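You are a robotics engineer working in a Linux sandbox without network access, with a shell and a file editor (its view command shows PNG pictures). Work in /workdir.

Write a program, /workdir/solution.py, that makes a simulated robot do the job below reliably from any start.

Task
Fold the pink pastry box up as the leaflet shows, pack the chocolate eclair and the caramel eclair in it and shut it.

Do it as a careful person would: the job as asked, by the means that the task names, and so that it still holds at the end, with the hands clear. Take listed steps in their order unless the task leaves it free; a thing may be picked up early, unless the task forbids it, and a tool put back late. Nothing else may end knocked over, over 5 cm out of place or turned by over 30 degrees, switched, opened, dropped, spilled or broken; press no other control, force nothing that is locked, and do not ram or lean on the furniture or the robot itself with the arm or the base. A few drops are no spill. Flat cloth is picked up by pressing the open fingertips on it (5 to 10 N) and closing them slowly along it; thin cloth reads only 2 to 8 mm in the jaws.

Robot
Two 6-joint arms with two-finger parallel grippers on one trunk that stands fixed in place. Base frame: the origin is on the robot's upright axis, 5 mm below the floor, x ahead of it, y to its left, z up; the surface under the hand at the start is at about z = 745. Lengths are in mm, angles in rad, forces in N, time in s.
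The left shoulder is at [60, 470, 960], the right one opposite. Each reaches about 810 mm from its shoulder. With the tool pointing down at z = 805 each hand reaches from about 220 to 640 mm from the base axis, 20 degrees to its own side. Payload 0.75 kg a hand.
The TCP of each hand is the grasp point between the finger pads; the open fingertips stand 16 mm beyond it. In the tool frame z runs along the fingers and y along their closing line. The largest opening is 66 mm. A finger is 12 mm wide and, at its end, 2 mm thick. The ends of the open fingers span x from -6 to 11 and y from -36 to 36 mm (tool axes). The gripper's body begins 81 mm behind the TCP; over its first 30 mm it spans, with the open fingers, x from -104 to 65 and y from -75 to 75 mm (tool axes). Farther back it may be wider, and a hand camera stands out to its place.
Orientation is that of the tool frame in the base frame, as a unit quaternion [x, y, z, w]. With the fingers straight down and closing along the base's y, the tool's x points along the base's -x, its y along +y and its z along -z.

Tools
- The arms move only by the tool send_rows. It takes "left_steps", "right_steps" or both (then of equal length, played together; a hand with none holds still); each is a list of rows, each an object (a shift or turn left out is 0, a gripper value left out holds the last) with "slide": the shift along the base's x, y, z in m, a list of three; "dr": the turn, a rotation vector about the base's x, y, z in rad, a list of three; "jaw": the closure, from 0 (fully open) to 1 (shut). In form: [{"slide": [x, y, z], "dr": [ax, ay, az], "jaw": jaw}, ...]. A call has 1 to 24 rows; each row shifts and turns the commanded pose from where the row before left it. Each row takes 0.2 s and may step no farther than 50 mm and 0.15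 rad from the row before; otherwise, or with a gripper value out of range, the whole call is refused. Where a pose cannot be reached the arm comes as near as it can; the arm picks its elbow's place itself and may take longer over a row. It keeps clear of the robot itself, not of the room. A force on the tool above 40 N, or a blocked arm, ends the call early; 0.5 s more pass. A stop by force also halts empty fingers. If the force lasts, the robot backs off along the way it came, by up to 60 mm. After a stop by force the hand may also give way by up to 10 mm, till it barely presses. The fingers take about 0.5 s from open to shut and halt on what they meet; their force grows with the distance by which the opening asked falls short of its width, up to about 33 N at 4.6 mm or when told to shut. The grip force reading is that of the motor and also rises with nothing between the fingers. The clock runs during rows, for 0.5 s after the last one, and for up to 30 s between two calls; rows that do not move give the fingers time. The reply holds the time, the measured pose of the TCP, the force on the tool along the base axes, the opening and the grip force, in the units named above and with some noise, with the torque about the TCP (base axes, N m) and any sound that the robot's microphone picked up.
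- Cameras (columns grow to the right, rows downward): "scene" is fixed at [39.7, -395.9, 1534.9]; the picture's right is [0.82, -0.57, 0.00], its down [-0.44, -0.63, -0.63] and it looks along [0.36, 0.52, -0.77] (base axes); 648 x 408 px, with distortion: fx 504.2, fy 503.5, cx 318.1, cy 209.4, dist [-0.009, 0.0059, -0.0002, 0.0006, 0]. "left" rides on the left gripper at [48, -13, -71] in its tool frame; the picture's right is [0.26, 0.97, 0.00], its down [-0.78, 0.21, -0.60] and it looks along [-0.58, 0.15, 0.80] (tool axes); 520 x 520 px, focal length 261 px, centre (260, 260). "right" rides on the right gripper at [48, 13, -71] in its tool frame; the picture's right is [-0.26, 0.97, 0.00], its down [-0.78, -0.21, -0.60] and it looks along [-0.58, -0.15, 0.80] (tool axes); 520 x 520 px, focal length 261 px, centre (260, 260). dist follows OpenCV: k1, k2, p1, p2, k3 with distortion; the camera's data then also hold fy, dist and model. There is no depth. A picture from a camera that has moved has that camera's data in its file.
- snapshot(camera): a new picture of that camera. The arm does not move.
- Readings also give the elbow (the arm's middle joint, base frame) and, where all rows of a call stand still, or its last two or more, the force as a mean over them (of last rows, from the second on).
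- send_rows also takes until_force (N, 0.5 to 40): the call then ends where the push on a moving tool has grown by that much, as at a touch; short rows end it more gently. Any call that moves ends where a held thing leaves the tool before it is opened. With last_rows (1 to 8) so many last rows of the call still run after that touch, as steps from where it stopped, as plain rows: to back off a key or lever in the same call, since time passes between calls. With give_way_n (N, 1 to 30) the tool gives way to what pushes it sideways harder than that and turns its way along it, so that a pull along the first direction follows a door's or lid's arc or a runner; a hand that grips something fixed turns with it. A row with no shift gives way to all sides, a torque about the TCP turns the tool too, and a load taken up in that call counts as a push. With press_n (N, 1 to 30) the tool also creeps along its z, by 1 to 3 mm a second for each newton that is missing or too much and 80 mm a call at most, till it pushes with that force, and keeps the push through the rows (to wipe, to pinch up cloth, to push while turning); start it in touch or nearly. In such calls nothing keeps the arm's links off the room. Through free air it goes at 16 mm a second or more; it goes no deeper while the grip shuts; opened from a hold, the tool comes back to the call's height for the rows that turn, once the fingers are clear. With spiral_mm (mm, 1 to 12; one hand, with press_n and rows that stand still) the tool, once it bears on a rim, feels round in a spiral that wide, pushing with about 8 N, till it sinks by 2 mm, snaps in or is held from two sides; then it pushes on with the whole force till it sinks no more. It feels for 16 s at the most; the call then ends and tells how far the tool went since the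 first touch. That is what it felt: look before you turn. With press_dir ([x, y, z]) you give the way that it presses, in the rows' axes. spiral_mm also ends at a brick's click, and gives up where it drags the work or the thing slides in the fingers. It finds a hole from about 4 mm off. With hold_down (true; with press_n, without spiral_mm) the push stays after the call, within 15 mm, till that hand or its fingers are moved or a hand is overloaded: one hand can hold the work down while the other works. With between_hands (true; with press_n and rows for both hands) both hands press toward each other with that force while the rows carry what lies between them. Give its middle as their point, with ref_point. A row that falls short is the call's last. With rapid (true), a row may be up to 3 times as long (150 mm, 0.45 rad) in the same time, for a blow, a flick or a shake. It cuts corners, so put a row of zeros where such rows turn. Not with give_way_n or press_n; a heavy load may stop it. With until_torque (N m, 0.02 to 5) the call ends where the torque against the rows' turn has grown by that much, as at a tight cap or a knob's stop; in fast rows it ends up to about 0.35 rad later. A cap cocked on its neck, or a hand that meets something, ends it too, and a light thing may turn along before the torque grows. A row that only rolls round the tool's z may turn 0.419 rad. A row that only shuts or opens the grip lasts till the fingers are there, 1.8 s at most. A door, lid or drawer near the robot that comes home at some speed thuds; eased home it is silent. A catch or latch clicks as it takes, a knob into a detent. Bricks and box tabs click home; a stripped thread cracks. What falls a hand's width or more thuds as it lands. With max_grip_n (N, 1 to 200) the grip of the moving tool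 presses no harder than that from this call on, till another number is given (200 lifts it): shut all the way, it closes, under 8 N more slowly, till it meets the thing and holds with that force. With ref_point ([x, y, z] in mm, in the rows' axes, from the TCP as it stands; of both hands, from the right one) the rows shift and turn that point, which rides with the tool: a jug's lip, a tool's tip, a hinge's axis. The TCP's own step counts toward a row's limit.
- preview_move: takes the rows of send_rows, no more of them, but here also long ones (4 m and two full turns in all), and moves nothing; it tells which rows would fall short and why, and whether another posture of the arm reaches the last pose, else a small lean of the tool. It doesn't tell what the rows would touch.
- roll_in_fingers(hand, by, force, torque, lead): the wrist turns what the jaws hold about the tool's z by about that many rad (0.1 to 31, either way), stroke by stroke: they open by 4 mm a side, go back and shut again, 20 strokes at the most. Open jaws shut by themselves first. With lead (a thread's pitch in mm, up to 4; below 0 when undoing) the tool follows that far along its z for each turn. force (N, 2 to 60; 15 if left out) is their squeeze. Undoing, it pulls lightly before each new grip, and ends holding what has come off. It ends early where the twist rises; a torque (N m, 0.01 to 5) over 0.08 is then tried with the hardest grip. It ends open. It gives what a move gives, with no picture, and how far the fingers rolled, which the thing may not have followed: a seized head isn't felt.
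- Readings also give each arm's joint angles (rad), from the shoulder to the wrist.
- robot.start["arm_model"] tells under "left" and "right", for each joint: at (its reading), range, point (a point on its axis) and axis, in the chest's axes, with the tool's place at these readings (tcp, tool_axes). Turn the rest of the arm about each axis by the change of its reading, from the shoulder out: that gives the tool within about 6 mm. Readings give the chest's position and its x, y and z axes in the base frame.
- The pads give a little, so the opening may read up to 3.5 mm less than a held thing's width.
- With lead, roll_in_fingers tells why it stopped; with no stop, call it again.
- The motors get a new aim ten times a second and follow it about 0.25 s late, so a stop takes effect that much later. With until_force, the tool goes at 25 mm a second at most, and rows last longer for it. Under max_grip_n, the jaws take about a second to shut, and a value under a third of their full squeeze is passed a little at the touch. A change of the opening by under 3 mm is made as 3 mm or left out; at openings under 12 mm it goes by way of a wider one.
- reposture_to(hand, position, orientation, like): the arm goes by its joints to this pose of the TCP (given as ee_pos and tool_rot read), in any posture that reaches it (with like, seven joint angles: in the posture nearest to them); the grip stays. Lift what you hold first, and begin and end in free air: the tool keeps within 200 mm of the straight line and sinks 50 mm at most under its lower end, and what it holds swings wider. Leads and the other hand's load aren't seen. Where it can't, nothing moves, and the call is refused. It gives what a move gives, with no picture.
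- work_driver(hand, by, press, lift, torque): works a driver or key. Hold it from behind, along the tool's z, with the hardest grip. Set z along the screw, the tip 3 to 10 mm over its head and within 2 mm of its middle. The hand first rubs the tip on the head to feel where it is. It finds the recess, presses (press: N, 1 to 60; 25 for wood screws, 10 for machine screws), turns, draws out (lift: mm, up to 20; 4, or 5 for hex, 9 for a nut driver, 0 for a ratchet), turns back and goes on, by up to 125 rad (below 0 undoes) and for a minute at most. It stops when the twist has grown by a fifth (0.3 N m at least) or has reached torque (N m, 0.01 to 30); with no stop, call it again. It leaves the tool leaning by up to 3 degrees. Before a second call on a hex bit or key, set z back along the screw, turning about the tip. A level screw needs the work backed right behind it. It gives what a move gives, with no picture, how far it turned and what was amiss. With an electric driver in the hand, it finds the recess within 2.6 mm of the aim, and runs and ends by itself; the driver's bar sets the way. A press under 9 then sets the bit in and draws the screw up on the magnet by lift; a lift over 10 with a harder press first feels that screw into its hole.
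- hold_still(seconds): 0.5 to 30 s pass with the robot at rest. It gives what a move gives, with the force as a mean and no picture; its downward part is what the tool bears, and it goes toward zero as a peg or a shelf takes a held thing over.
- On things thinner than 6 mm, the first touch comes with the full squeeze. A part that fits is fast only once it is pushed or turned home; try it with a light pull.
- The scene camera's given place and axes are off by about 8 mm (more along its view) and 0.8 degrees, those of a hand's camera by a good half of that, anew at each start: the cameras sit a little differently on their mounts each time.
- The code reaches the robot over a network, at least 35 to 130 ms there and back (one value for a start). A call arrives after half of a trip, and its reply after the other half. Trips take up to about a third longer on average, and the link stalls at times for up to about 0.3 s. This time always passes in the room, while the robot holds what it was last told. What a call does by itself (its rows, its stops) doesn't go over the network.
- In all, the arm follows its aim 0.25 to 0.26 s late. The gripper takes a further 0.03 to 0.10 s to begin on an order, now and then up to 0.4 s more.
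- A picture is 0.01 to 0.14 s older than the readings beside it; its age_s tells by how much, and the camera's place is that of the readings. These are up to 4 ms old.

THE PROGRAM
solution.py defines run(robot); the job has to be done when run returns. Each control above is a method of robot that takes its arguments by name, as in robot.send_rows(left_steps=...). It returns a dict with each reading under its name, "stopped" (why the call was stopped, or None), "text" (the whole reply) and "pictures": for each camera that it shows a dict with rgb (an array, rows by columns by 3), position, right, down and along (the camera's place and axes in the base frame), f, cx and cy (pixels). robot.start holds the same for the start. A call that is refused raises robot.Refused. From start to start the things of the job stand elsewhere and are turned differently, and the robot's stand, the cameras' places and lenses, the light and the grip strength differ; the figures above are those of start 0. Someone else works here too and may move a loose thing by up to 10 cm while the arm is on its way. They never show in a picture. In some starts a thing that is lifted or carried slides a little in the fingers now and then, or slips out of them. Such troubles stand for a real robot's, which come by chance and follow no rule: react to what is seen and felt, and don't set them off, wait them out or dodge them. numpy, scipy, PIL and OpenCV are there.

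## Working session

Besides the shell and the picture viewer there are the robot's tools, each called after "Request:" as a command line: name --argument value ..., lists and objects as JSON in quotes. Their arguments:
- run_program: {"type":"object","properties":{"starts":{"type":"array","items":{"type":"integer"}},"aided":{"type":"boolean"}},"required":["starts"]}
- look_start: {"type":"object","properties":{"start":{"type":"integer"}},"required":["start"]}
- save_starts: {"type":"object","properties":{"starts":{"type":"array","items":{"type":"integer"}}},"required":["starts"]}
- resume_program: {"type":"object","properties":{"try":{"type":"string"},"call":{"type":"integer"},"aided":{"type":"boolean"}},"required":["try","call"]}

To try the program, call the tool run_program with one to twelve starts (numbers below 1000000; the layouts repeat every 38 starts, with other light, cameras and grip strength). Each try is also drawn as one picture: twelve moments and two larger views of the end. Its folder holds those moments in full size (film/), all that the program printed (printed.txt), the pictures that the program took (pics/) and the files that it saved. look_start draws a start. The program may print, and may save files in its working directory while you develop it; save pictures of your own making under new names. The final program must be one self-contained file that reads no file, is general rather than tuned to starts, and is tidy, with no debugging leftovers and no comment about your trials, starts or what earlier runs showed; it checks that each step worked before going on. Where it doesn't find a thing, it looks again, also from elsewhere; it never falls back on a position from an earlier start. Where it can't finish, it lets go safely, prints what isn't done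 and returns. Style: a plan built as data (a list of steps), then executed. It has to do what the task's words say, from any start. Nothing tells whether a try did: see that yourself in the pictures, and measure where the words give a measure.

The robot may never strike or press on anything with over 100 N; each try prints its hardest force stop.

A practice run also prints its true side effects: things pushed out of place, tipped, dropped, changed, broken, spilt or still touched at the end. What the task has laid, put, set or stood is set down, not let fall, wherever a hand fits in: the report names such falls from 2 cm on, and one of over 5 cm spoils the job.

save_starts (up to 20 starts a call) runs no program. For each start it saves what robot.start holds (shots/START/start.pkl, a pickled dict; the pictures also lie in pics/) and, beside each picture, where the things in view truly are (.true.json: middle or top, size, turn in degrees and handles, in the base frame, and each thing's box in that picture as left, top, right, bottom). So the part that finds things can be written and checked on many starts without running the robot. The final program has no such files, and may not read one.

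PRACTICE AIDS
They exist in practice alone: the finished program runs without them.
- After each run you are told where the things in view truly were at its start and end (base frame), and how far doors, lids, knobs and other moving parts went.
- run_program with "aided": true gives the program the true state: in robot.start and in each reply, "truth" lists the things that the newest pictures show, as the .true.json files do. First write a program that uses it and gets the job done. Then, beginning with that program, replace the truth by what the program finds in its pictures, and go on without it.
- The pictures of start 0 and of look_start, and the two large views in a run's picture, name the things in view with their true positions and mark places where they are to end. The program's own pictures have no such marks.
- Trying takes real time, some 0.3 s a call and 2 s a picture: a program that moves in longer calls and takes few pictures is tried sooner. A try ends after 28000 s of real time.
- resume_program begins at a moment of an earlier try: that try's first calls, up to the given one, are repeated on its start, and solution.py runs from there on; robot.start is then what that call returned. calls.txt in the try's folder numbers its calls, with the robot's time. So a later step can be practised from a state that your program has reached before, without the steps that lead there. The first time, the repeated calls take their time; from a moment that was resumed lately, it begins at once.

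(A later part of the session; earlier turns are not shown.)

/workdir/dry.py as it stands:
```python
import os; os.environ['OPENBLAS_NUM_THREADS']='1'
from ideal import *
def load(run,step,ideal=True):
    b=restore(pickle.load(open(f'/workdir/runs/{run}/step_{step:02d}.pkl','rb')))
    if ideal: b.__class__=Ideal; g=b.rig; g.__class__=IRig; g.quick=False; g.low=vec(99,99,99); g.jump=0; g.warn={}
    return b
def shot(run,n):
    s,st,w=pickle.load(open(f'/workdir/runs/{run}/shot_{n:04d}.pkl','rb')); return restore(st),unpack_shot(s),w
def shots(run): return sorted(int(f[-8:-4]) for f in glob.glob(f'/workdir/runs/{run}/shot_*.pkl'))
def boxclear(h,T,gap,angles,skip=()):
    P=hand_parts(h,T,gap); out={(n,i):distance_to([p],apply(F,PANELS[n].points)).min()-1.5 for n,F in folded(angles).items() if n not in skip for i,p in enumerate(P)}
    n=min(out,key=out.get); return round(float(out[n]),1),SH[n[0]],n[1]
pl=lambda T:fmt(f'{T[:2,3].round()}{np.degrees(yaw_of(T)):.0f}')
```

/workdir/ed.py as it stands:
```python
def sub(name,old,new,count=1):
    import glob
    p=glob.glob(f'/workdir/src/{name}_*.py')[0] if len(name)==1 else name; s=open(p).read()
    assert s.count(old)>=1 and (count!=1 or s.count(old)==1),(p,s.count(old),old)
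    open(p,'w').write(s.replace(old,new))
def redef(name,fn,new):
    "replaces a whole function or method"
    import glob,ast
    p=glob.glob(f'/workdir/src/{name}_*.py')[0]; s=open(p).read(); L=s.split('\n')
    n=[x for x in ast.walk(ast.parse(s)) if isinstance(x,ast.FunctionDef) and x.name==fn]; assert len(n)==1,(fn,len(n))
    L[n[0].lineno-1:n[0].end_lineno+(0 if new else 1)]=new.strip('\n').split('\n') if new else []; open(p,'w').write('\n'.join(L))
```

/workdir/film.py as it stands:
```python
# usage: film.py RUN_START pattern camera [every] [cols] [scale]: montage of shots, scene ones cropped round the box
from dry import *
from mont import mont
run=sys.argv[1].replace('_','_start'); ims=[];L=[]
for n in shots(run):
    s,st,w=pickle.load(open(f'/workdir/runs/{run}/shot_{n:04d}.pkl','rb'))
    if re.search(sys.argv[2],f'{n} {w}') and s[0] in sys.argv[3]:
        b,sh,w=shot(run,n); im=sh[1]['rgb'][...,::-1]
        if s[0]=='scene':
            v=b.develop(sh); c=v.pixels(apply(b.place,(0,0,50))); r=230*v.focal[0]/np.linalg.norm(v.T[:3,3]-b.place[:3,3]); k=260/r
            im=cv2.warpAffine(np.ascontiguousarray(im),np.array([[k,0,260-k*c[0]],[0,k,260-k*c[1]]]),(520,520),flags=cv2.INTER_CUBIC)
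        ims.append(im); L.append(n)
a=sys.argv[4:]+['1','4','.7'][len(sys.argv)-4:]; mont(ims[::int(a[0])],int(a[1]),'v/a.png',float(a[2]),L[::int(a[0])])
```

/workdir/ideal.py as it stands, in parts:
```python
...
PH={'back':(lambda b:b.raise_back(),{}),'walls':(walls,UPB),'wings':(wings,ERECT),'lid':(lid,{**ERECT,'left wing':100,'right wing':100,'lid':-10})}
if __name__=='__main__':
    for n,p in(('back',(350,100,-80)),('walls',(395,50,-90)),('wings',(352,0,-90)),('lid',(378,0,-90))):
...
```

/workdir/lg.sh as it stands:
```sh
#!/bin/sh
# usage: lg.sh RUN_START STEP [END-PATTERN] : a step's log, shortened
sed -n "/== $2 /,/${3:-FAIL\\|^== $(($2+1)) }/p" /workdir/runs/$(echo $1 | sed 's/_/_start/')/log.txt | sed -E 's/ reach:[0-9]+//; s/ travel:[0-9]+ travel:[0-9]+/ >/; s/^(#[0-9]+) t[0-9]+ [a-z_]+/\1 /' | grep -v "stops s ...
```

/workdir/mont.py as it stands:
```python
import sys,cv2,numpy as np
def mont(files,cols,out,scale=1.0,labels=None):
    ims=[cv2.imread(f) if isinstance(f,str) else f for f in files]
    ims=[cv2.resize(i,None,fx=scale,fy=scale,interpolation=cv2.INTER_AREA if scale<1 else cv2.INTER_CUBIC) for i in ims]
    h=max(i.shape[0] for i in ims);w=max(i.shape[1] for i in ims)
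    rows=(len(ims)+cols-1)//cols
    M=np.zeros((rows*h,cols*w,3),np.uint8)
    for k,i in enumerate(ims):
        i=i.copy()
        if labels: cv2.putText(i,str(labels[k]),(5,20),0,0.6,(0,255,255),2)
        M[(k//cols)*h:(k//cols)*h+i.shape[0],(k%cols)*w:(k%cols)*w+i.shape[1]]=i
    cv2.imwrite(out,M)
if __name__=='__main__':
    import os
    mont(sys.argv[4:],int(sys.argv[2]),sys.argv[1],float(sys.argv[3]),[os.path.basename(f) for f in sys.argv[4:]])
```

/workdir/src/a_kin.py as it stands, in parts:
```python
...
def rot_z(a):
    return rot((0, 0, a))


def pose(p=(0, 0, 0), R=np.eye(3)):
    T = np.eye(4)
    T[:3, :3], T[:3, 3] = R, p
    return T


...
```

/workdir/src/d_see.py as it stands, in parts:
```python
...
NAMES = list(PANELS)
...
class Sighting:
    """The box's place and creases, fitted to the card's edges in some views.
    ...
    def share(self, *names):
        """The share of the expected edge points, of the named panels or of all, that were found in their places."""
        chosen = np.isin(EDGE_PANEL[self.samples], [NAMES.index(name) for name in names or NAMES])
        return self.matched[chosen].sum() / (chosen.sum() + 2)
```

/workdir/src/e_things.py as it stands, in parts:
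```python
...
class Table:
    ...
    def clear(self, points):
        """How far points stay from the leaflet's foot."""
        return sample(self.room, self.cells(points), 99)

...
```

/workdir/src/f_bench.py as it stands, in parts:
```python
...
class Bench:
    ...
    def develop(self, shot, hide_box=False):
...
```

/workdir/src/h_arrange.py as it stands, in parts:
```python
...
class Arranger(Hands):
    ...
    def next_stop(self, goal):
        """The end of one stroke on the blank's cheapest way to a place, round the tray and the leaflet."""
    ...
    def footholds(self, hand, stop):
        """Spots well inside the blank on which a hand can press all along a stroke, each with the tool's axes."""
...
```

```bash
cd /workdir && cat src/d_see.py
```

```text
# ---------------------------------------------------------------- pictures

PINK = 0.17


def given_pose(picture):
    return pose(picture["position"], axes_from(picture["along"], picture["right"]))


def sample(image, pixels, outside=0.0, order=1):
    return map_coordinates(image, [pixels[..., 1], pixels[..., 0]], order=order, cval=outside)


def search(score, points, place, reach, turn, step, halvings=3):
    """The best score of a thing's points as it slides and turns about a place, and where it is; from coarse to fine."""
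    radius = np.sqrt((points[:, :2]**2).sum(1).mean())

    def tries(about, reach, turn, step):
        span = np.arange(-round(reach / step), round(reach / step) + 1) * step
        shifts, turns = block(span, span, (0,)), round(turn * radius / step)
        for a in np.arange(-turns, turns + 1) * step / radius:
            scores = score(apply(slid(about, 0, 0, a), points) + shifts[:, None])
            scores -= 5e-5 * (np.linalg.norm(shifts, axis=1) + radius * abs(a))
            yield scores.max(), slid(about, *shifts[scores.argmax(), :2], a)

    best = heapq.nlargest(5, tries(place, reach, turn, step), key=lambda t: t[0])
    for fine in step / 2**np.arange(1, halvings + 1):
        best = [max(tries(T, 2 * fine, fine / radius, fine), key=lambda t: t[0]) for _, T in best]
    return max(best, key=lambda t: t[0])


class View:
    """A picture with the true pose of its camera and a mask of what the robot's own parts hide."""

    def __init__(self, picture, T, parts=()):
        self.T = T
        self.focal = vec(picture["f"], picture.get("fy", picture["f"]))
        self.centre = vec(picture["cx"], picture["cy"]) - 0.5
        rgb = np.ascontiguousarray(picture["rgb"])
        if "dist" in picture:
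            rgb = cv2.undistort(rgb, np.vstack([np.c_[np.diag(self.focal), self.centre], (0, 0, 1)]), vec(*picture["dist"]))
        self.rgb = cv2.GaussianBlur(rgb.astype(np.float32), (0, 0), 0.8)
        red, green, blue = cv2.split(self.rgb)
        self.light = (red + green + blue) / 3
        self.magenta = red + blue - 2 * green
        self.pinkness = np.log((red + 15) * (blue + 15) / (green + 15)**2)
        hidden = np.zeros(red.shape, np.uint8)
        for solid, place in parts:
            points = apply(place, solid.points)
            points = points[apply(inv(T), points)[:, 2] > 4]
            if len(points):
                cv2.fillConvexPoly(hidden, cv2.convexHull(np.clip(self.pixels(points), -3e4, 3e4).astype(np.int32)), 1)
        self.hidden = cv2.dilate(hidden, np.ones((7, 7))).astype(np.float32)
        pink = (self.pinkness > PINK) & (self.magenta > 14)
        self.votes = np.where(pink, 1, -1.0 * (self.light > 60)) * (1 - self.hidden)

    def pixels(self, points):
        local = apply(inv(self.T), points)
        return self.centre + self.focal * local[..., :2] / np.maximum(local[..., 2:], 1e-3)

    def rays(self, pixels):
        flat = (pixels - self.centre) / self.focal
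        return np.concatenate([flat, np.ones_like(flat[..., :1])], -1) @ self.T[:3, :3].T

    def across(self, points, along, outward):
        """For points on edges: their pixels, the edges' outward normals there, and how moving a point shifts it along that."""
        pixels = self.pixels(points)
        normals = unit((self.pixels(points + 0.1 * along) - pixels)[:, ::-1] * (1, -1) + 1e-12)
        slopes = np.column_stack([((self.pixels(points + 0.1 * e) - pixels) * normals).sum(1) * 10 for e in np.eye(3)])
        sign = np.where((slopes * outward).sum(1, keepdims=True) < 0, -1, 1)
        return pixels, normals * sign, slopes * sign

    def pink_edges(self, pixels, normals, reach):
        """How far along each normal the pink ends; NaN where it doesn't within reach."""
        steps = np.arange(-np.ceil(reach.max()) - 3, reach.max() + 3.1, 0.5)
        lines = pixels[:, None] + normals[:, None] * steps[:, None]
        magenta, pinkness = sample(self.magenta, lines), sample(self.pinkness, lines)
        seen = sample(self.hidden, lines, 1, 0) == 0
        drop, steps = magenta[:, 4:-8] - magenta[:, 8:-4], steps[6:-6]
        fits = ((np.maximum(pinkness[:, :-12], pinkness[:, 3:-9]) > PINK + 0.04) & seen[:, :-12] & seen[:, 12:] & (drop > 7)
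                & (np.minimum(pinkness[:, 9:-3], pinkness[:, 12:]) < PINK + 0.02) & (np.abs(steps) <= reach[:, None])
                & (drop >= np.roll(drop, 1, 1)) & (drop > np.roll(drop, -1, 1)))
        best = np.where(fits, np.abs(steps) / reach[:, None] - drop / 40, 9).argmin(1)
        rows = np.arange(len(best))
        a, b, c = (drop[rows, (best + k) % len(steps)] for k in (-1, 0, 1))
        return np.where(fits[rows, best], steps[best] + 0.25 * (a - c) / np.minimum(a - 2 * b + c, -1e-6), np.nan)


def finger_mount(hand, pictures):
    """Where a hand's camera sits on its tool, from the edges of the open fingers in its pictures."""
    view = View({**pictures[0], "rgb": np.mean([p["rgb"] for p in pictures], 0)}, inv(TIP) @ nominal_mount(hand))
    nominal = view.T
    edges = (((4.9, 34.95, 0), (13.4, 53.35, -42), (0, 1, 0.4), 14), ((-3.2, 32.9, 0), (3.2, 32.9, 0), (0, -1, 0), 6),
             ((-4.85, 32.9, 0), (-24.65, 38.4, -55), (-1, -1, 0), 14))
    points, along, outward = np.transpose([
        vec(p, unit(np.subtract(b, a)), out) * (1, side, 1)
        for side in (-1, 1) for a, b, out, count in edges for p in np.linspace(a, b, count + 2)[1:-1]], (1, 0, 2))
    normals = view.across(points, along, outward)[1]
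    shifts = block(*[np.arange(-15, 15.1, 1.5)] * 3)
    tried, shade = view.pixels(points - shifts[:, None]), cv2.GaussianBlur(np.log(view.light + 15), (0, 0), 2)
    contrast = sample(shade, np.clip(tried + 4 * normals, 0, 519)) - sample(shade, np.clip(tried - 4 * normals, 0, 519))
    x = np.r_[shifts[np.clip(contrast, -1, 0.7).mean(1).argmax()], 0, 0, 0]

    def misses(x):
        view.T = pose(nominal[:3, 3] + x[:3], rot(x[3:]) @ nominal[:3, :3])
        return np.r_[((view.pixels(points) - found) * normals).sum(1) * clear, x / vec(8, 8, 8, 0.012, 0.012, 0.012)]

    found, clear = 0, 0
    for reach in (8, 5, 3):
        misses(x)
        pixels, steps = view.pixels(points), np.arange(-reach, reach + 0.1, 0.25)
        light = sample(view.light, pixels[:, None] + normals[:, None] * steps[:, None])
        rise = light[:, 6:] - light[:, :-6]
        found = pixels + normals * steps[rise.argmax(1) + 3, None]
        clear = (rise.max(1) > 10) & (np.abs(pixels - view.centre) < 250).all(1)
        x = least_squares(misses, x, loss="cauchy", x_scale="jac").x
    misses(x)
    return TIP @ view.T


# ---------------------------------------------------------------- seeing the box

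NAMES = list(PANELS)


def lineage(name):
    return [name] + lineage(PANELS[name].parent) if name else []


def edge_samples():
    """Points along both faces' rims: place, direction, outward normal, panel number, and whether the card is cut there."""
    rows = []
    for number, panel in enumerate(PANELS.values()):
        for a, b in zip(panel.outline, np.roll(panel.outline, -1, 0)):
            along, count = unit((*(b - a), 0)), int(np.linalg.norm(b - a) / 5)
            out = np.cross(along, (0, 0, 1))
            out *= np.sign(out[:2] @ (a - panel.outline.mean(0)))
            for x, y in np.linspace(a, b, 2 * count + 1)[1::2]:
                cut = all(other.solid.distance(vec(x, y, CARD / 2) + out) > 0 for other in PANELS.values())
                if not (abs(x) < 13 and y < -100 or abs(y) < 12 and abs(x) > 190):
                    rows += [(x, y, z, *along, *out, number, cut) for z in (0, CARD)]
    rows = np.array(rows)
    return rows[:, :3], rows[:, 3:6], rows[:, 6:9], rows[:, 9].astype(int), rows[:, 10] > 0


EDGE_POINTS, EDGE_ALONG, EDGE_OUT, EDGE_PANEL, EDGE_CUT = edge_samples()


def first_hit(frames, eye, rays):
    """The number of the panel that each ray meets first, or -1."""
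    depths = [np.full(len(rays), 1e8)]
    for panel, T in zip(PANELS.values(), frames):
        planes = panel.solid.planes
        rate = rays @ T[:3, :3] @ planes[:, :3].T + 1e-12
        depth = -(planes[:, :3] @ apply(inv(T), eye) + planes[:, 3]) / rate
        enter, leave = np.where(rate < 0, depth, 0).max(1), np.where(rate > 0, depth, 1e9).min(1)
        depths.append(np.where(enter < leave, enter, 1e9))
    return np.argmin(depths, 0) - 1


def visible_edges(view, frames):
    """The rim samples at which pink should end in a view: numbers, points, pixels, normals and slopes."""
    turns, eye = frames[EDGE_PANEL, :3, :3], view.T[:3, 3]
    points, along, out = (np.einsum("nij,nj->ni", turns, v) for v in (EDGE_POINTS, EDGE_ALONG, EDGE_OUT))
    points = points + frames[EDGE_PANEL, :3, 3]
    pixels, normals, slopes = view.across(points, along, out)
    facing = ((eye - points) * turns[:, :, 2]).sum(1) * (EDGE_POINTS[:, 2] - CARD / 2) > 0
    keep = np.flatnonzero((facing | ~EDGE_CUT) & (sample(view.hidden, pixels, 1, 0) == 0))
    inside, beside, beyond = (first_hit(frames, eye, view.rays(pixels[keep] + k * normals[keep])) for k in (-1.5, 1.5, 3))
    own = EDGE_PANEL[keep]
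    keep = keep[(inside == own) & ((beside < 0) & (beyond < 0) | (beside == own) & EDGE_CUT[keep])]
    return keep, points[keep], pixels[keep], normals[keep], slopes[keep]


def scan_box(views, place, angles, reach, turn):
    """The place within reach at which the most of the box falls on pink."""
    def score(points):
        votes = np.hstack([sample(view.votes, view.pixels(points), 0, 0) for view in views])
        return np.minimum(votes, 2 * votes).mean(1)

    return search(score, box_points(np.eye(4), angles)[::13], place, reach, turn, 20)[1]


class Sighting:
    """The box's place and creases, fitted to the card's edges in some views.

    spread is how far off the place may be (x, y, turn), doubts the same in degrees for the creases that may have moved,
    and play for each camera's pose (shift, turn).
    """

    def __init__(self, views, place, angles, spread, doubts, play=(0.8, 0.004)):
        self.views, self.before, self.creases = views, (place, angles), list(doubts)
        self.prior = np.r_[spread, list(doubts.values()), np.tile(np.repeat(play, 3), len(views))]
        x = np.zeros(len(self.prior))
        for width in (1, 0.7, 0.45, 0.3, 0.18, 0.1, 0.04, 0, 0):
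            self.adopt(x)
            J, misses, noise, self.samples = (np.concatenate(c) for c in zip(*(self.match(i, width) for i in range(len(views)))))
            weights = np.nan_to_num(0.3 / noise**2 / (1 + (misses / noise / 2)**2)**2)
            self.covariance = np.linalg.inv(J.T @ (J * weights[:, None]) + np.diag(self.prior**-2.0))
            x += self.covariance @ (J.T @ (weights * np.nan_to_num(misses)) - x / self.prior**2)
        self.adopt(x)
        self.matched = np.abs(misses) < 3 * noise
        self.errors = dict(zip(["x", "y", "turn"] + self.creases, np.sqrt(np.diag(self.covariance))))

    def adopt(self, x):
        place, angles = self.before
        self.place = slid(place, *x[:3])
        self.angles = {**angles, **{name: angles.get(name, 0) + change for name, change in zip(self.creases, x[3:])}}
        self.seen_at = [self.place @ nudge(own) for own in x[3 + len(self.creases):].reshape(-1, 6)]

    def match(self, index, width):
        view, place = self.views[index], self.seen_at[index]
        frames = place @ np.array(list(folded(self.angles).values()))
        samples, points, pixels, normals, slopes = visible_edges(view, frames)
        J = np.zeros((len(samples), len(self.prior)))
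        moments = np.cross(points - place[:3, 3], slopes)
        J[:, :3] = np.c_[slopes[:, :2], moments[:, 2]]
        for column, name in enumerate(self.creases, 3):
            T, moves = frames[NAMES.index(name)], np.array([name in lineage(other) for other in NAMES])[EDGE_PANEL[samples]]
            J[:, column] = np.radians(np.cross(points - apply(T, PANELS[name].pivot), slopes) @ T[:3, :3] @ PANELS[name].axis) * moves
        first = 3 + len(self.creases) + 6 * index
        J[:, first:first + 6] = np.c_[slopes @ place[:3, :3], moments @ place[:3, :3]]
        scale = np.linalg.norm(slopes, axis=1)
        loose = width * np.minimum(2.5 * np.linalg.norm(J * self.prior, axis=1), 60)
        misses = view.pink_edges(pixels, normals, 2 + scale + loose) if len(samples) else np.zeros(0)
        return J, misses, 0.3 + 0.25 * scale + loose / 5, samples

    def share(self, *names):
        """The share of the expected edge points, of the named panels or of all, that were found in their places."""
        chosen = np.isin(EDGE_PANEL[self.samples], [NAMES.index(name) for name in names or NAMES])
        return self.matched[chosen].sum() / (chosen.sum() + 2)
```

```bash
cd /workdir && W=170 ./lg.sh 063_109 7 | tail -7; W=170 ./lg.sh 063_109 8; for s in 76 77 81 82 84 91 96 98 103 104; do echo $s $(./lg.sh 063_$s 7 '^== 10' | grep -o "box\[[^]]*\]\|^== [0-9]*" | tail -7| tr '\n' ' '); done
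```

```text
#197 :132 | l[-67 -48 29] e[-4.9 3.9 -5.4] F[-1 3 6] g6.2 r[32 -16 4] e[1.7 -0.2 -0.5] F[7 -4 19] g0.0 rfe=-2
#198 :133 check_grip:81 |
#199 :134 let_go:140 | r[32 -16 28] e[2.1 -0.8 -1.1] F[-4 4 -6] g0.0
#200 :136 look:176 peer:72 > | r[20 0 173] e[0.3 -2.6 1] F[8 -5 -1] g0.0
#201 :136 look:176 peer:72 > | r[-1 -45 178] e[-0.7 -1.5 2.4] F[5 -3 -1] g65.8
look#204 raise_front:136 look:176 0s sh0.90 n399 moved[5 6]-3 err[-4 -3]0
== 8 fold in the right back ear call 205 t397 at [405 34]-89
== 8 fold in the right back ear call 205 t397 at [405 34]-89
#206 :161 > | r[129 138 120] e[0.6 -1.4 0.4] F[-1 -0 2] g0.0
#207 :161 > | r[136 88 66] e[0.4 -2.7 0.3] F[-2 0 2] g0.0
#208 :163 | l[-69 -61 28] e[-5.3 0.6 -6] F[-0 1 6] g6.2 r[52 45 39] e[0.5 -1.5 0] F[6 -5 4] g0.0 box[410 34 -86 0] d[0 5] B=66 rbe=137 lfe=13
#209 :164 |
#210 :165 | r[102 26 36] e[-0.4 -3 -1.2] F[-4 5 -5] g0.0 rbe=78
#211 :166 draw_back:74 | r[128 18 57] e[0 -3.4 -1.7] F[-4 4 -5] g0.0
#212 :168 look:176 peer:72 > | r[35 -7 184] e[0.5 -3 0] F[8 -5 -2] g0.0
#213 :168 look:176 peer:72 > | r[-0 -47 178] e[-1.8 -2.9 2] F[9 -6 -2] g65.8
look#216 fold_ear:168 look:176 0s sh0.92 n392 moved[-4 3]3 err[-5 -1]0
== 9 fold in the right front ear call 217 t426 at [408 39]-86
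76 box[401 128 -93 0] box[401 128 -95 0] == 8 box[404 131 -91 0] == 9 box[405 132 -89 0] == 10
77 box[396 84 -88 0] box[401 82 -91 0] box[397 82 -91 0] == 8 box[399 84 -89 0] == 9 == 10
81 box[402 38 -90 0] box[401 39 -92 0] box[399 39 -91 0] == 8 box[401 40 -89 0] == 9 == 10
82 == 7 box[381 -3 -89 0] box[381 -1 -89 0] == 8 box[383 1 -86 0] == 9 == 10
84 box[398 92 -90 0] box[396 92 -92 0] box[393 91 -92 0] == 8 box[394 92 -90 0] == 9 == 10
91 box[398 90 -91 0] box[396 89 -90 0] == 8 box[396 90 -88 0] box[399 93 -86 0] == 9 == 10
96 box[394 47 -89 0] box[396 47 -92 0] == 8 box[400 51 -87 0] == 9 box[401 53 -85 0] == 10
98 == 7 box[379 94 -94 0] box[383 92 -97 0] == 8 box[385 94 -95 0] == 9 == 10
103 == 7 box[389 51 -87 0] box[393 50 -90 0] == 8 box[394 53 -87 0] == 9 == 10
104 box[393 137 -90 0] box[397 136 -92 0] box[397 136 -95 0] == 8 box[400 140 -90 0] == 9 == 10
```

```bash
cd /workdir && W=200 ./lg.sh 063_109 7 | head -22 | tail -14; grep -h "raise_front:132" runs/06[13]_*/log.txt | grep -o "l\[[^]]*\] e\[[^]]*\] F[^g]*g[0-9.]*" | sed 's/ F\[[^]]*\]//' | tr '\n' ';'; python film.py 063_109 '^(202|203|204|227) ' left,right,scene 1 4 .8
```

```text
#184 :119 pry_up:40 pry:28 | l[-94 -72 7] e[1.3 -0.2 0.1] F[-10 -4 4] g66.0 r[29 -20 4] e[-1 -4.4 -0.5] F[9 -5 21] g0.0
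#185 :119 pry_up:40 pry:29 | l[-94 -72 13] e[0.8 0.1 -1.7] F[-5 0 -4] g66.0 lfe=8
#186 :119 pry_up:40 pry:31 | l[-80 -72 39] e[0.4 -0 -2.4] F[-2 1 -5] g66.0 lfe=47
#187 :119 pry_up:40 pry:32 | l[-104 -72 26] e[-0.8 -0 -1.9] F[5 3 -4] g66.0 r[29 -20 4] e[-1.2 -4.3 -0.5] F[-4 2 18] g0.0 lfe=20
#188 :119 pry_up:42 | l[-113 -72 87] e[-0.4 0.1 -1.2] F[0 0 -5] g66.0
look#191 raise_front:119 pry_up:43 look:170 0s sh0.88 n312 moved[-0 0]0 err[-4 -3]0
#192 :120 > | l[-129 -88 36] e[-0.8 0.1 -0.3] F[-0 1 2] g40.0
#193 :121 | l[-83 -89 21] e[-2.6 -0.8 -1.7] F[-3 -1 4] g40.0 lfe=25
#194 :122 | l[-61 -88 20] e[-6.8 0.2 -5.6] F[-12 -4 1] g41.6 r[30 -18 4] e[-0.1 -3 -0.5] F[5 -3 18] g0.0 lfe=36 F=8
#195 :129 | l[-68 -33 29] e[-5.8 0.4 -5.5] F[-6 -9 0] g40.8 r[32 -14 4] e[2.4 1.6 -0.5] F[0 7 18] g0.0 box[409 30 -88 0] d[10 10] B=83 lfe=22 F=75 rfe=-4
#196 :130 | l[-67 -47 29] e[-5 4.4 -5] F[4 6 -2] g6.0 r[32 -16 4] e[1.9 -0.2 -0.5] F[3 -0 17] g0.0 lfe=9 F=77
#197 :132 | l[-67 -48 29] e[-4.9 3.9 -5.4] F[-1 3 6] g6.2 r[32 -16 4] e[1.7 -0.2 -0.5] F[7 -4 19] g0.0 rfe=-2
#198 :133 check_grip:81 |
#199 :134 let_go:140 | r[32 -16 28] e[2.1 -0.8 -1.1] F[-4 4 -6] g0.0
l[-64 -48 33] e[-1.8 3.5 -1.6] g3.0;l[-63 -47 32] e[-1.5 4.7 -2.4] g3.1;l[-62 -46 34] e[0 5.4 -0.6] g2.9;l[-66 -47 32] e[-4 4.1 -2.4] g2.9;l[-64 -49 33] e[-1.6 2 -1.2] g2.4;l[-63 -48 34] e[-0.8 3.2 -0.9] g3.6;l[-65 -48 32] e[-3.4 3.9 -2] g3.1;l[-66 -47 32] e[-3.6 4.4 -2.8] g4.0;l[-64 -49 30] e[-2 2.8 -4.6] g3.1;l[-67 -48 31] e[-5.2 3.4 -3.9] g3.2;l[-67 -48 32] e[-4.8 3.7 -2.6] g3.0;l[-64 -48 33] e[-1.7 3.1 -1.9] g3.2;l[-67 -48 29] e[-4.9 3.9 -5.4] g6.2;l[-63 -48 30] e[-1.3 3.4 -4.1] g2.9;l[-65 -47 31] e[-2.8 4.2 -3.6] g3.0;l[-67 -49 28] e[-4.9 2.8 -6.1] g3.0;l[-66 -47 33] e[-3.9 4.1 -2] g2.7;l[-65 -50 31] e[-2.8 1.9 -3.1] g2.5;l[-65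 -46 33] e[-2.8 5.5 -1.4] g3.8;l[-65 -48 30] e[-2.7 3.3 -4.2] g3.3;l[-65 -48 32] e[-3.2 3.7 -2.4] g2.3;
```

View /workdir/v/a.png

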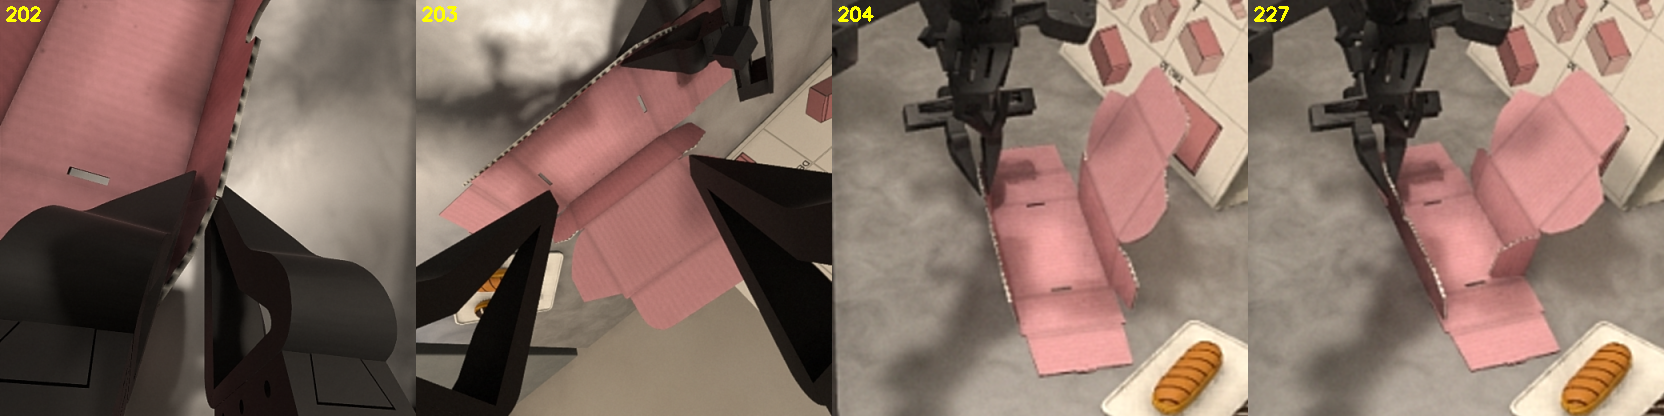

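```bash
cd /workdir && cat > gl.py <<'E'
# offline replay of glances
from dry import *
def glance_data(run,n):
    ns,a,k=pickle.load(open(f'/workdir/runs/{run}/glance_{n:04d}.pkl','rb')); ANG.clear(); S=[shot(run,m) for m in ns]; b=S[0][0]
    return b,[b.develop(s[1]) for s in S],(a[0] if a else 4),S[0][2]
def glances(pat):
    for f in sorted(glob.glob(f'/workdir/runs/{pat}/glance_*.pkl')): yield f.split('/')[-2],int(f[-8:-4])
if __name__=='__main__':
    R=[]
    for run,n in glances(sys.argv[1]):
        b,V,sp,w=glance_data(run,n); fresh=[k for k,d in b.doubts.items() if d==int(d) and d>=6]
        if not fresh: continue
        s=Sighting(V,b.place,b.angles,(sp,sp,sp/100),b.doubts)
        for k in fresh: R.append((run,n,w.split(':')[0],k,b.angles[k],s.angles[k],ANG.get(k,np.nan),s.share(k),int((EDGE_PANEL[s.samples]==NAMES.index(k)).sum()),s.errors[k],s.share()))
    pickle.dump(R,open(sys.argv[2],'wb'))
E
(python gl.py '061_*' g1.pkl &) ; time python gl.py '063_*' g3.pkl; sleep 5; cat > t1.py <<'E'
from dry import *
import collections
R=pickle.load(open('g1.pkl','rb'))+pickle.load(open('g3.pkl','rb')); G=collections.defaultdict(list)
for r in R:
    if 'top' in r[3]: continue
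    if abs(r[5]-r[6])>13: pr('WRONG',r[0][4:],r[1],r[2],SH[r[3]],vec(*r[4:7]).round(),round(r[7],2),r[8],round(r[9],1))
    else: G[r[2],SH[r[3]]].append(r[7:10])
for k,v in G.items(): v=np.array(v); pr(*k,len(v),'share',np.percentile(v[:,0],(0,10,50)).round(2),'n',np.percentile(v[:,1],(0,50)),'err',v[:,2].max().round(1))
E
python t1.py
```

```text
WRONG start38 513 swing_lid lid [66 58 44] 0.65 135 0.6
WRONG start38 555 swing_lid lid [66 65 46] 0.42 130 1.0
WRONG start40 456 recover ro [60 89 4] 0.07 26 1.9
WRONG start40 456 recover ri [55 55 -1] 0.0 1 30.0
WRONG start41 499 swing_lid lid [66 61 44] 0.46 135 0.9
WRONG start41 539 swing_lid lid [66 69 45] 0.03 111 1.0
WRONG start41 539 swing_lid flap [100 109 76] 0.43 5 4.8
WRONG start53 340 recover ro [60 89 3] 0.34 59 1.8
WRONG start53 340 recover ri [55 55 -1] 0.0 0 30.0
WRONG start57 534 swing_lid lid [-10 -9 10] 0.65 18 0.4
WRONG start57 538 swing_lid lid [-10 -13 10] 0.5 28 0.5
WRONG start57 543 swing_lid lid [-10 -15 10] 0.03 34 0.4
WRONG start57 543 swing_lid flap [82 95 65] 0.49 35 3.0
WRONG start68 538 swing_lid lid [-10 -10 6] 0.76 19 0.4
WRONG start68 556 swing_lid lid [66 67 41] 0.05 159 2.7
WRONG start68 556 swing_lid flap [100 120 67] 0.3 8 5.1
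WRONG start68 560 swing_lid lid [66 67 41] 0.01 157 1.5
WRONG start68 560 swing_lid flap [100 100 67] 0.0 5 12.0
WRONG start68 564 swing_lid lid [66 66 41] 0.01 148 1.3
WRONG start68 564 swing_lid flap [100 106 67] 0.1 8 8.8
WRONG start71 563 swing_lid lid [66 70 46] 0.01 86 1.7
WRONG start71 563 swing_lid flap [100 96 76] 0.27 13 3.4
WRONG start71 567 swing_lid lid [66 67 46] 0.01 72 1.1
WRONG start71 567 swing_lid flap [100 107 75] 0.25 6 8.3
WRONG start71 571 swing_lid lid [66 66 46] 0.02 78 1.1
WRONG start71 571 swing_lid flap [100 102 75] 0.56 7 5.4
WRONG start71 576 swing_lid lid [66 61 46] 0.19 81 1.3
WRONG start71 576 swing_lid flap [100 116 75] 0.43 5 3.4
WRONG start75 536 swing_lid lid [66 65 45] 0.66 133 0.7
WRONG start109 227 fold_ear rfe [85 84 4] 0.11 7 11.9
WRONG start109 354 recover ro [60 96 1] 0.12 47 2.1
WRONG start109 354 recover ri [55 55 -1] 0.0 0 30.0
WRONG start77 315 fold_side lo [90 101 49] 0.0 1 1.3
WRONG start77 315 fold_side li [90 90 64] 0.0 2 8.0
raise_back lw 45 share [0.48 0.72 0.92] n [31 52] err 1.4
raise_back B 21 share [0.11 0.11 0.25] n [6 7] err 0.4
raise_back lid 21 share [0.15 0.31 0.54] n [8 11] err 0.6
raise_back rw 21 share [0.76 0.89 0.95] n [36 54] err 0.8
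raise_back lbe 21 share [0.48 0.73 0.83] n [9 23] err 1.4
raise_back rbe 21 share [0.84 0.91 0.95] n [36 47] err 0.5
raise_front lfe 42 share [0 0 0.54] n [0 9] err 25.0
raise_front F 21 share [0.32 0.53 0.79] n [61 81] err 0.5
fold_ear B 42 share [0 0.01 0.38] n [1 5] err 1.0
fold_ear rbe 21 share [0.36 0.64 0.79] n [6 22] err 1.6
fold_ear F 63 share [0.38 0.58 0.86] n [42 74] err 0.4
fold_ear rfe 20 share [0.6 0.64 0.82] n [8 9] err 1.1
fold_ear lfe 21 share [0.57 0.64 0.73] n [4 9] err 2.8
fold_ear lbe 21 share [0.52 0.63 0.75] n [6 15] err 1.3
straighten_back lw 21 share [0.61 0.69 0.85] n [25 47] err 1.6
straighten_back B 21 share [0 0.17 0.29] n [4 6] err 0.8
straighten_back lid 21 share [0.25 0.38 0.56] n [5 7] err 1.3
fold_side lo 20 share [0 0 0.13] n [2 3] err 0.6
fold_side li 20 share [0 0 0.33] n [0 1] err 8.0
fold_side F 24 share [0.45 0.6 0.83] n [41 63] err 0.7
fold_side ro 17 share [0 0.1 0.6] n [2 18] err 0.7
fold_side ri 17 share [0 0.15 0.33] n [0 1] err 8.0
fold_wing lid 34 share [0.5 0.62 0.77] n [8 20.5] err 0.4
fold_wing lw 17 share [0.67 0.69 0.83] n [20 34] err 0.7
fold_wing rw 17 share [0.53 0.77 0.92] n [21 42] err 0.7
fold_flap lid 17 share [0.68 0.72 0.75] n [18 21] err 0.4
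fold_flap rw 17 share [0.54 0.69 0.84] n [11 42] err 2.3
fold_flap flap 16 share [0.62 0.69 0.82] n [22 43.5] err 0.9
swing_lid lw 27 share [0 0 0.67] n [0 14] err 20.0
swing_lid lid 39 share [0.49 0.75 0.85] n [18 50] err 0.9
swing_lid flap 40 share [0 0 0.77] n [0 67.5] err 10.0
swing_lid rw 5 share [0 0.02 0.05] n [1 4] err 19.9
recover lw 2 share [0.81 0.82 0.89] n [71 81] err 0.9
recover B 1 share [0.29 0.29 0.29] n [5 5] err 0.3
recover lid 1 share [0.68 0.68 0.68] n [17 17] err 0.5
recover rw 1 share [0.88 0.88 0.88] n [30 30] err 1.3
recover lbe 1 share [0.92 0.92 0.92] n [34 34] err 0.6
recover rbe 1 share [0.86 0.86 0.86] n [20 20] err 1.2
pack lw 2 share [0.83 0.83 0.86] n [33 37] err 0.8
pack lid 2 share [0.17 0.19 0.28] n [3 3.5] err 0.3
pack rw 2 share [0.3 0.35 0.54] n [18 28.5] err 2.2
press_lid lw 11 share [0 0 0] n [0 0] err 6.0
press_lid lid 11 share [0.77 0.88 0.93] n [40 64] err 5.5
press_lid rw 11 share [0 0 0] n [0 0] err 6.0
press_lid flap 11 share [0 0 0] n [0 0] err 6.0
recover F 1 share [0.93 0.93 0.93] n [67 67] err 0.4
fold_side lw 1 share [0.72 0.72 0.72] n [44 44] err 1.2
fold_side B 1 share [0.31 0.31 0.31] n [14 14] err 0.8
fold_side lid 1 share [0.64 0.64 0.64] n [12 12] err 1.1
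real	1m15.725s
user	1m13.721s
sys	0m0.986s
```

```bash
cd /workdir && W=175 ./lg.sh 063_78 4 | grep "slide_blank:189\|^look" | sed -n '1,10p' | cut -c1-175; W=170 ./lg.sh 063_103 15 | tail -6
```

```text
look#70 slide_blank:193 look:170 1s sh0.91 n425 moved[49 9]36 err[4 2]1
look#78 slide_blank:193 look:170 0s sh0.90 n437 moved[3 -10]3 err[3 4]1
look#86 slide_blank:193 look:170 1s sh0.91 n408 moved[32 2]33 err[3 3]1
look#93 slide_blank:193 look:170 1s sh0.91 n409 moved[34 3]33 err[2 3]1
look#100 slide_blank:193 look:170 1s sh0.90 n398 moved[35 6]33 err[2 2]1
look#107 slide_blank:193 look:170 1s sh0.92 n406 moved[36 6]33 err[3 3]1
look#114 slide_blank:193 look:170 1s sh0.90 n397 moved[35 7]33 err[2 3]1
look#121 slide_blank:193 look:170 1s sh0.90 n396 moved[34 7]33 err[2 3]1
look#128 slide_blank:193 look:170 1s sh0.90 n398 moved[34 7]33 err[2 3]1
look#135 slide_blank:193 look:170 1s sh0.90 n400 moved[35 6]33 err[2 3]1
#346 :85 pick_up:68 | r[436 -105 14] e[-0.9 2.9 1.4] F[0 2 3] g55.6
#347 :85 pick_up:69 | r[436 -106 13] e[-0.8 2.7 0.3] F[0 1 4] g30.8
#348 :85 pick_up:70 |
#349 :85 pick_up:72 | r[436 -109 53] e[-1.5 -0.6 0.2] F[0 -1 -0] g1.5
#349 pack:85 pick_up:72 stopped : stopped in row 4 (right hand): the held thing left the tool; the commanded pose is now the measured one
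FAIL Failure('the chocolate eclair is not in the fingers') ['pack:87', 'check_load:63']
```

```bash
cd /workdir && W=215 ./lg.sh 063_78 4 | sed -n '13,26p'; python film.py 063_78 '^(91|92|93) ' left,right,scene 1 3 .7; cat > t1.py <<'E'
from dry import *
b=load('063_start78',4); b.place=pose((421,187,b.height),rot_z(deg(30))); stop=b.next_stop(b.places['flat']); pr(pl(stop),b.height)
for h in HANDS: pr(h,*((s[:2],round(np.degrees(np.arccos(-R[2,2])))) for s,R in b.footholds(h,stop)))
E
python t1.py | sed 's/array//g'
```

```text
look#78 slide_blank:193 look:170 0s sh0.90 n437 moved[3 -10]3 err[3 4]1
#79 :186 stand_by:97 > | l[-21 139 256] e[1 0.9 -3.6] F[3 -7 1] g65.9
#80 :186 stand_by:97 > | r[-281 -289 258] e[-0.6 0.6 -1.9] F[7 2 0] g65.9
#81 :188 > | l[-0 60 20] e[-0.2 -0.3 -0.5] F[0 -2 3] g0.0
#82 :189 | l[12 66 33] e[0.2 -0.3 -2.4] F[2 -4 -6] g0.0 box[414 182 30 0] d[3 -3]
#83 :191 | l[-13 122 107] e[-1.1 0.9 -2.2] F[1 -5 -4] g65.9
look#86 slide_blank:193 look:170 1s sh0.91 n408 moved[32 2]33 err[3 3]1
#87 :186 stand_by:97 > | l[-30 137 256] e[-1.3 -0.6 -3.2] F[-1 -1 -4] g65.9
#88 :188 > | l[2 59 20] e[1.8 -0.8 -0.5] F[2 -2 3] g0.0
#89 :189 | l[5 65 33] e[-0.3 -0.6 -2.8] F[2 -4 -6] g0.0 box[417 184 30 0] d[1 -3]
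#90 :191 | l[-20 121 107] e[-0.5 0.2 -2.3] F[1 -5 -3] g65.9
look#93 slide_blank:193 look:170 1s sh0.91 n409 moved[34 3]33 err[2 3]1
#94 :186 stand_by:97 > | l[-30 140 257] e[1 1.7 -2.5] F[-1 -1 -5] g65.9
#95 :188 > | l[-1 59 20] e[-0.8 -1.1 -0.4] F[1 -3 3] g0.0
[383 186]-2 730.5922974320658
left (([-100., 0]), 15) (([-50., 0]), 30) (([0., 0]), 30) (([50., 0]), 30) (([100., 0]), 30) (([150., 0]), 30) (([0., -50]), 30) (([0., 60]), 30) (([0., 110]), 30) (([0., 160]), 30) (([0., 200]), 30)
right
```

View /workdir/v/a.png

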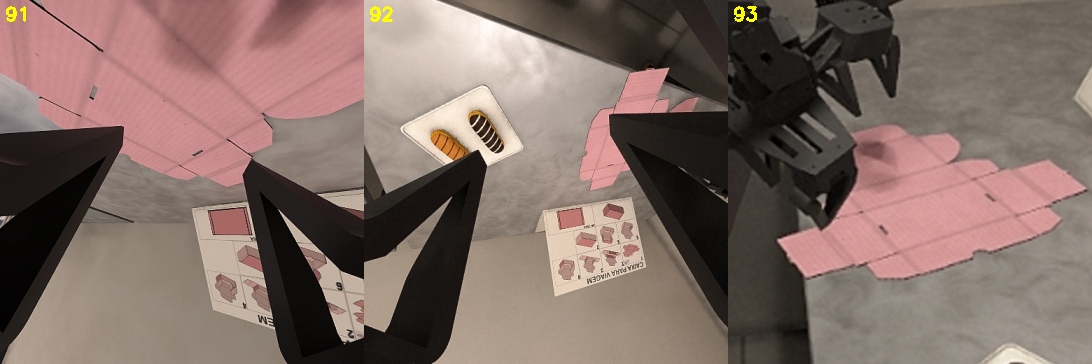

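```bash
cd /workdir && python - <<'E'
from ed import *
s=open('src/d_see.py').read()
s+='''
    def merit(self):
        return self.matched.sum() - 0.4 * (~self.matched).sum()

    def reconsidered(self):
        """The best fit when each crease that is in real doubt, and whose panel wasn't found well, starts from other angles."""
        best, spread, doubts = self, self.prior[:3], dict(zip(self.creases, self.prior[3:]))
        for name in sorted(self.creases, key=NAMES.index):
            if doubts[name] >= 8 and best.share(name) < 0.7:
                others = [Sighting(self.views, self.before[0], {**best.angles, name: start}, spread, {**doubts, name: 12})
                          for start in (0, 22, 45, 68, 90)]
                best = max(best, *others, key=lambda seen: seen.merit() + 12 * (seen is best))
        return best
'''
open('src/d_see.py','w').write(s)
E
cat > gl2.py <<'E'
from gl import *
R=[]
for run,n in glances(sys.argv[1]):
    b,V,sp,w=glance_data(run,n); fresh=[k for k,d in b.doubts.items() if d>=8]
    if not fresh: continue
    t=time.process_time(); s=Sighting(V,b.place,b.angles,(sp,sp,sp/100),b.doubts); r=s.reconsidered(); t=time.process_time()-t
    bad=lambda s:{SH[k]:f'{s.angles[k]:.0f}/{ANG[k]:.0f}' for k in b.doubts if k in ANG and abs(s.angles[k]-ANG[k])>13}
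    if bad(s) or bad(r) or r is not s: pr(run[4:],n,w.split(':')[0],round(s.merit()),bad(s),'->',round(r.merit()),round(r.share(),2),bad(r),round(t)); sys.stdout.flush()
    R.append(t)
pr('time',len(R),np.mean(R).round(1),np.max(R).round(1))
E
(python gl2.py '061_*' > a0.txt &) ; timeout 570 python gl2.py '063_*' > a1.txt; cat a0.txt a1.txt | tr -d "'"
```

```text
start38 513 swing_lid 156 {lid: 58/44} -> 271 0.79 {} 2
start38 555 swing_lid 53 {lid: 65/46} -> 227 0.73 {} 2
start40 456 recover 206 {rfe: 72/87, ro: 89/4, ri: 55/-1} -> 290 0.78 {rfe: 73/87, ri: 106/-1} 4
start40 465 fold_side 179 {rfe: 72/87, ro: 94/4, ri: 44/-1} -> 179 0.83 {rfe: 72/87, ro: 94/4, ri: 44/-1} 2
start40 469 fold_side 107 {ro: 93/4, ri: 44/-1} -> 107 0.72 {ro: 93/4, ri: 44/-1} 2
start41 499 swing_lid 31 {lid: 61/44} -> 173 0.66 {} 2
start41 539 swing_lid -61 {lid: 69/45, flap: 109/76} -> 151 0.66 {} 2
start53 295 fold_side 229 {} -> 246 0.86 {lt: 72/85} 2
start53 340 recover 336 {ro: 89/3, ri: 55/-1} -> 475 0.82 {} 5
start53 349 fold_side 209 {ro: 94/3, ri: 53/-1} -> 209 0.78 {ro: 94/3, ri: 53/-1} 3
start53 353 fold_side 67 {ro: 91/3, ri: 55/-1} -> 67 0.62 {ro: 91/3, ri: 55/-1} 2
start57 538 swing_lid -17 {lid: -13/10} -> 62 0.38 {lid: -10/10} 5
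start57 543 swing_lid -16 {lid: -15/10, flap: 95/65} -> 2 0.29 {lid: 75/10, flap: 95/65} 5
start66 510 recover 250 {rw: 123/101} -> 250 0.62 {rw: 123/101} 0
start68 371 fold_side 205 {} -> 219 0.87 {rt: 97/82} 2
start68 556 swing_lid -117 {lid: 67/41, flap: 120/67} -> 249 0.75 {} 3
start68 560 swing_lid -116 {lid: 67/41, flap: 100/67} -> 184 0.62 {} 2
start68 564 swing_lid -111 {lid: 66/41, flap: 106/67} -> 264 0.72 {} 6
start70 303 fold_side 187 {lt: 97/84} -> 187 0.8 {lt: 97/84} 4
start71 523 swing_lid 108 {} -> 219 0.73 {} 2
start71 563 swing_lid -55 {lid: 70/46, flap: 96/76} -> 189 0.68 {} 2
start71 567 swing_lid -81 {lid: 67/46, flap: 107/75} -> 150 0.62 {} 2
start71 571 swing_lid -64 {lid: 66/46, flap: 102/75} -> 186 0.7 {} 5
start71 576 swing_lid -59 {lid: 61/46, flap: 116/75} -> 221 0.73 {} 5
start75 494 swing_lid 173 {} -> 273 0.75 {} 2
start75 536 swing_lid 120 {lid: 65/45} -> 227 0.69 {} 2
time 218 1.6 6.4
start103 335 fold_side 182 {rt: 94/80} -> 182 0.76 {rt: 94/80} 2
start103 514 swing_lid 141 {} -> 180 0.66 {flap: 68/88} 4
start104 536 swing_lid 178 {} -> 212 0.88 {flap: 68/88} 2
start104 563 return_tray 140 {lid: 110/92} -> 156 0.65 {lid: 120/92, flap: 45/88} 4
start109 227 fold_ear 412 {rfe: 84/4} -> 412 0.92 {rfe: 84/4} 1
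start109 239 fold_ear 266 {rfe: 84/4} -> 266 0.89 {rfe: 84/4} 1
start109 248 fold_ear 268 {rfe: 84/4} -> 268 0.89 {rfe: 84/4} 1
start109 260 fold_ear 267 {rfe: 84/4} -> 267 0.88 {rfe: 84/4} 2
start109 271 straighten_back 260 {rfe: 84/4} -> 260 0.88 {rfe: 84/4} 2
start109 276 fold_side 215 {rfe: 84/4} -> 215 0.89 {rfe: 84/4} 1
start109 309 fold_side 228 {rfe: 84/4} -> 228 0.85 {rfe: 84/4} 3
start109 321 fold_side 321 {rfe: 83/4} -> 321 0.9 {rfe: 83/4} 1
start109 325 fold_side 164 {rfe: 82/4} -> 164 0.8 {rfe: 82/4} 1
start109 354 recover 350 {rfe: 82/2, ro: 96/1, ri: 55/-1} -> 474 0.86 {rt: 16/40, ri: 21/-1} 5
start109 363 fold_side 212 {rfe: 82/2, ro: 97/1, ri: 43/-1} -> 238 0.76 {ro: 98/1, ri: 43/-1} 4
start77 315 fold_side 185 {lo: 101/49, lt: 91/47, li: 90/64} -> 261 0.82 {lt: 23/47, li: 90/64} 4
start77 326 recover 458 {lo: 101/49, lt: 91/47, li: 90/64} -> 458 0.82 {lo: 101/49, lt: 91/47, li: 90/64} 4
start77 336 fold_side 185 {lo: 101/49, lt: 91/47, li: 90/64} -> 185 0.71 {lo: 101/49, lt: 91/47, li: 90/64} 3
start77 346 fold_side 175 {lo: 103/49, lt: 91/47, li: 90/64} -> 175 0.7 {lo: 103/49, lt: 91/47, li: 90/64} 5
start81 496 swing_lid 128 {} -> 173 0.78 {flap: 45/88} 2
start82 494 swing_lid 122 {} -> 146 0.61 {flap: 68/88} 2
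start84 476 swing_lid 148 {} -> 189 0.78 {flap: 69/88} 2
start91 493 swing_lid 170 {} -> 203 0.9 {flap: 68/88} 2
start96 305 fold_side 226 {lt: 102/88} -> 226 0.91 {lt: 102/88} 3
time 217 1.6 5.6
```

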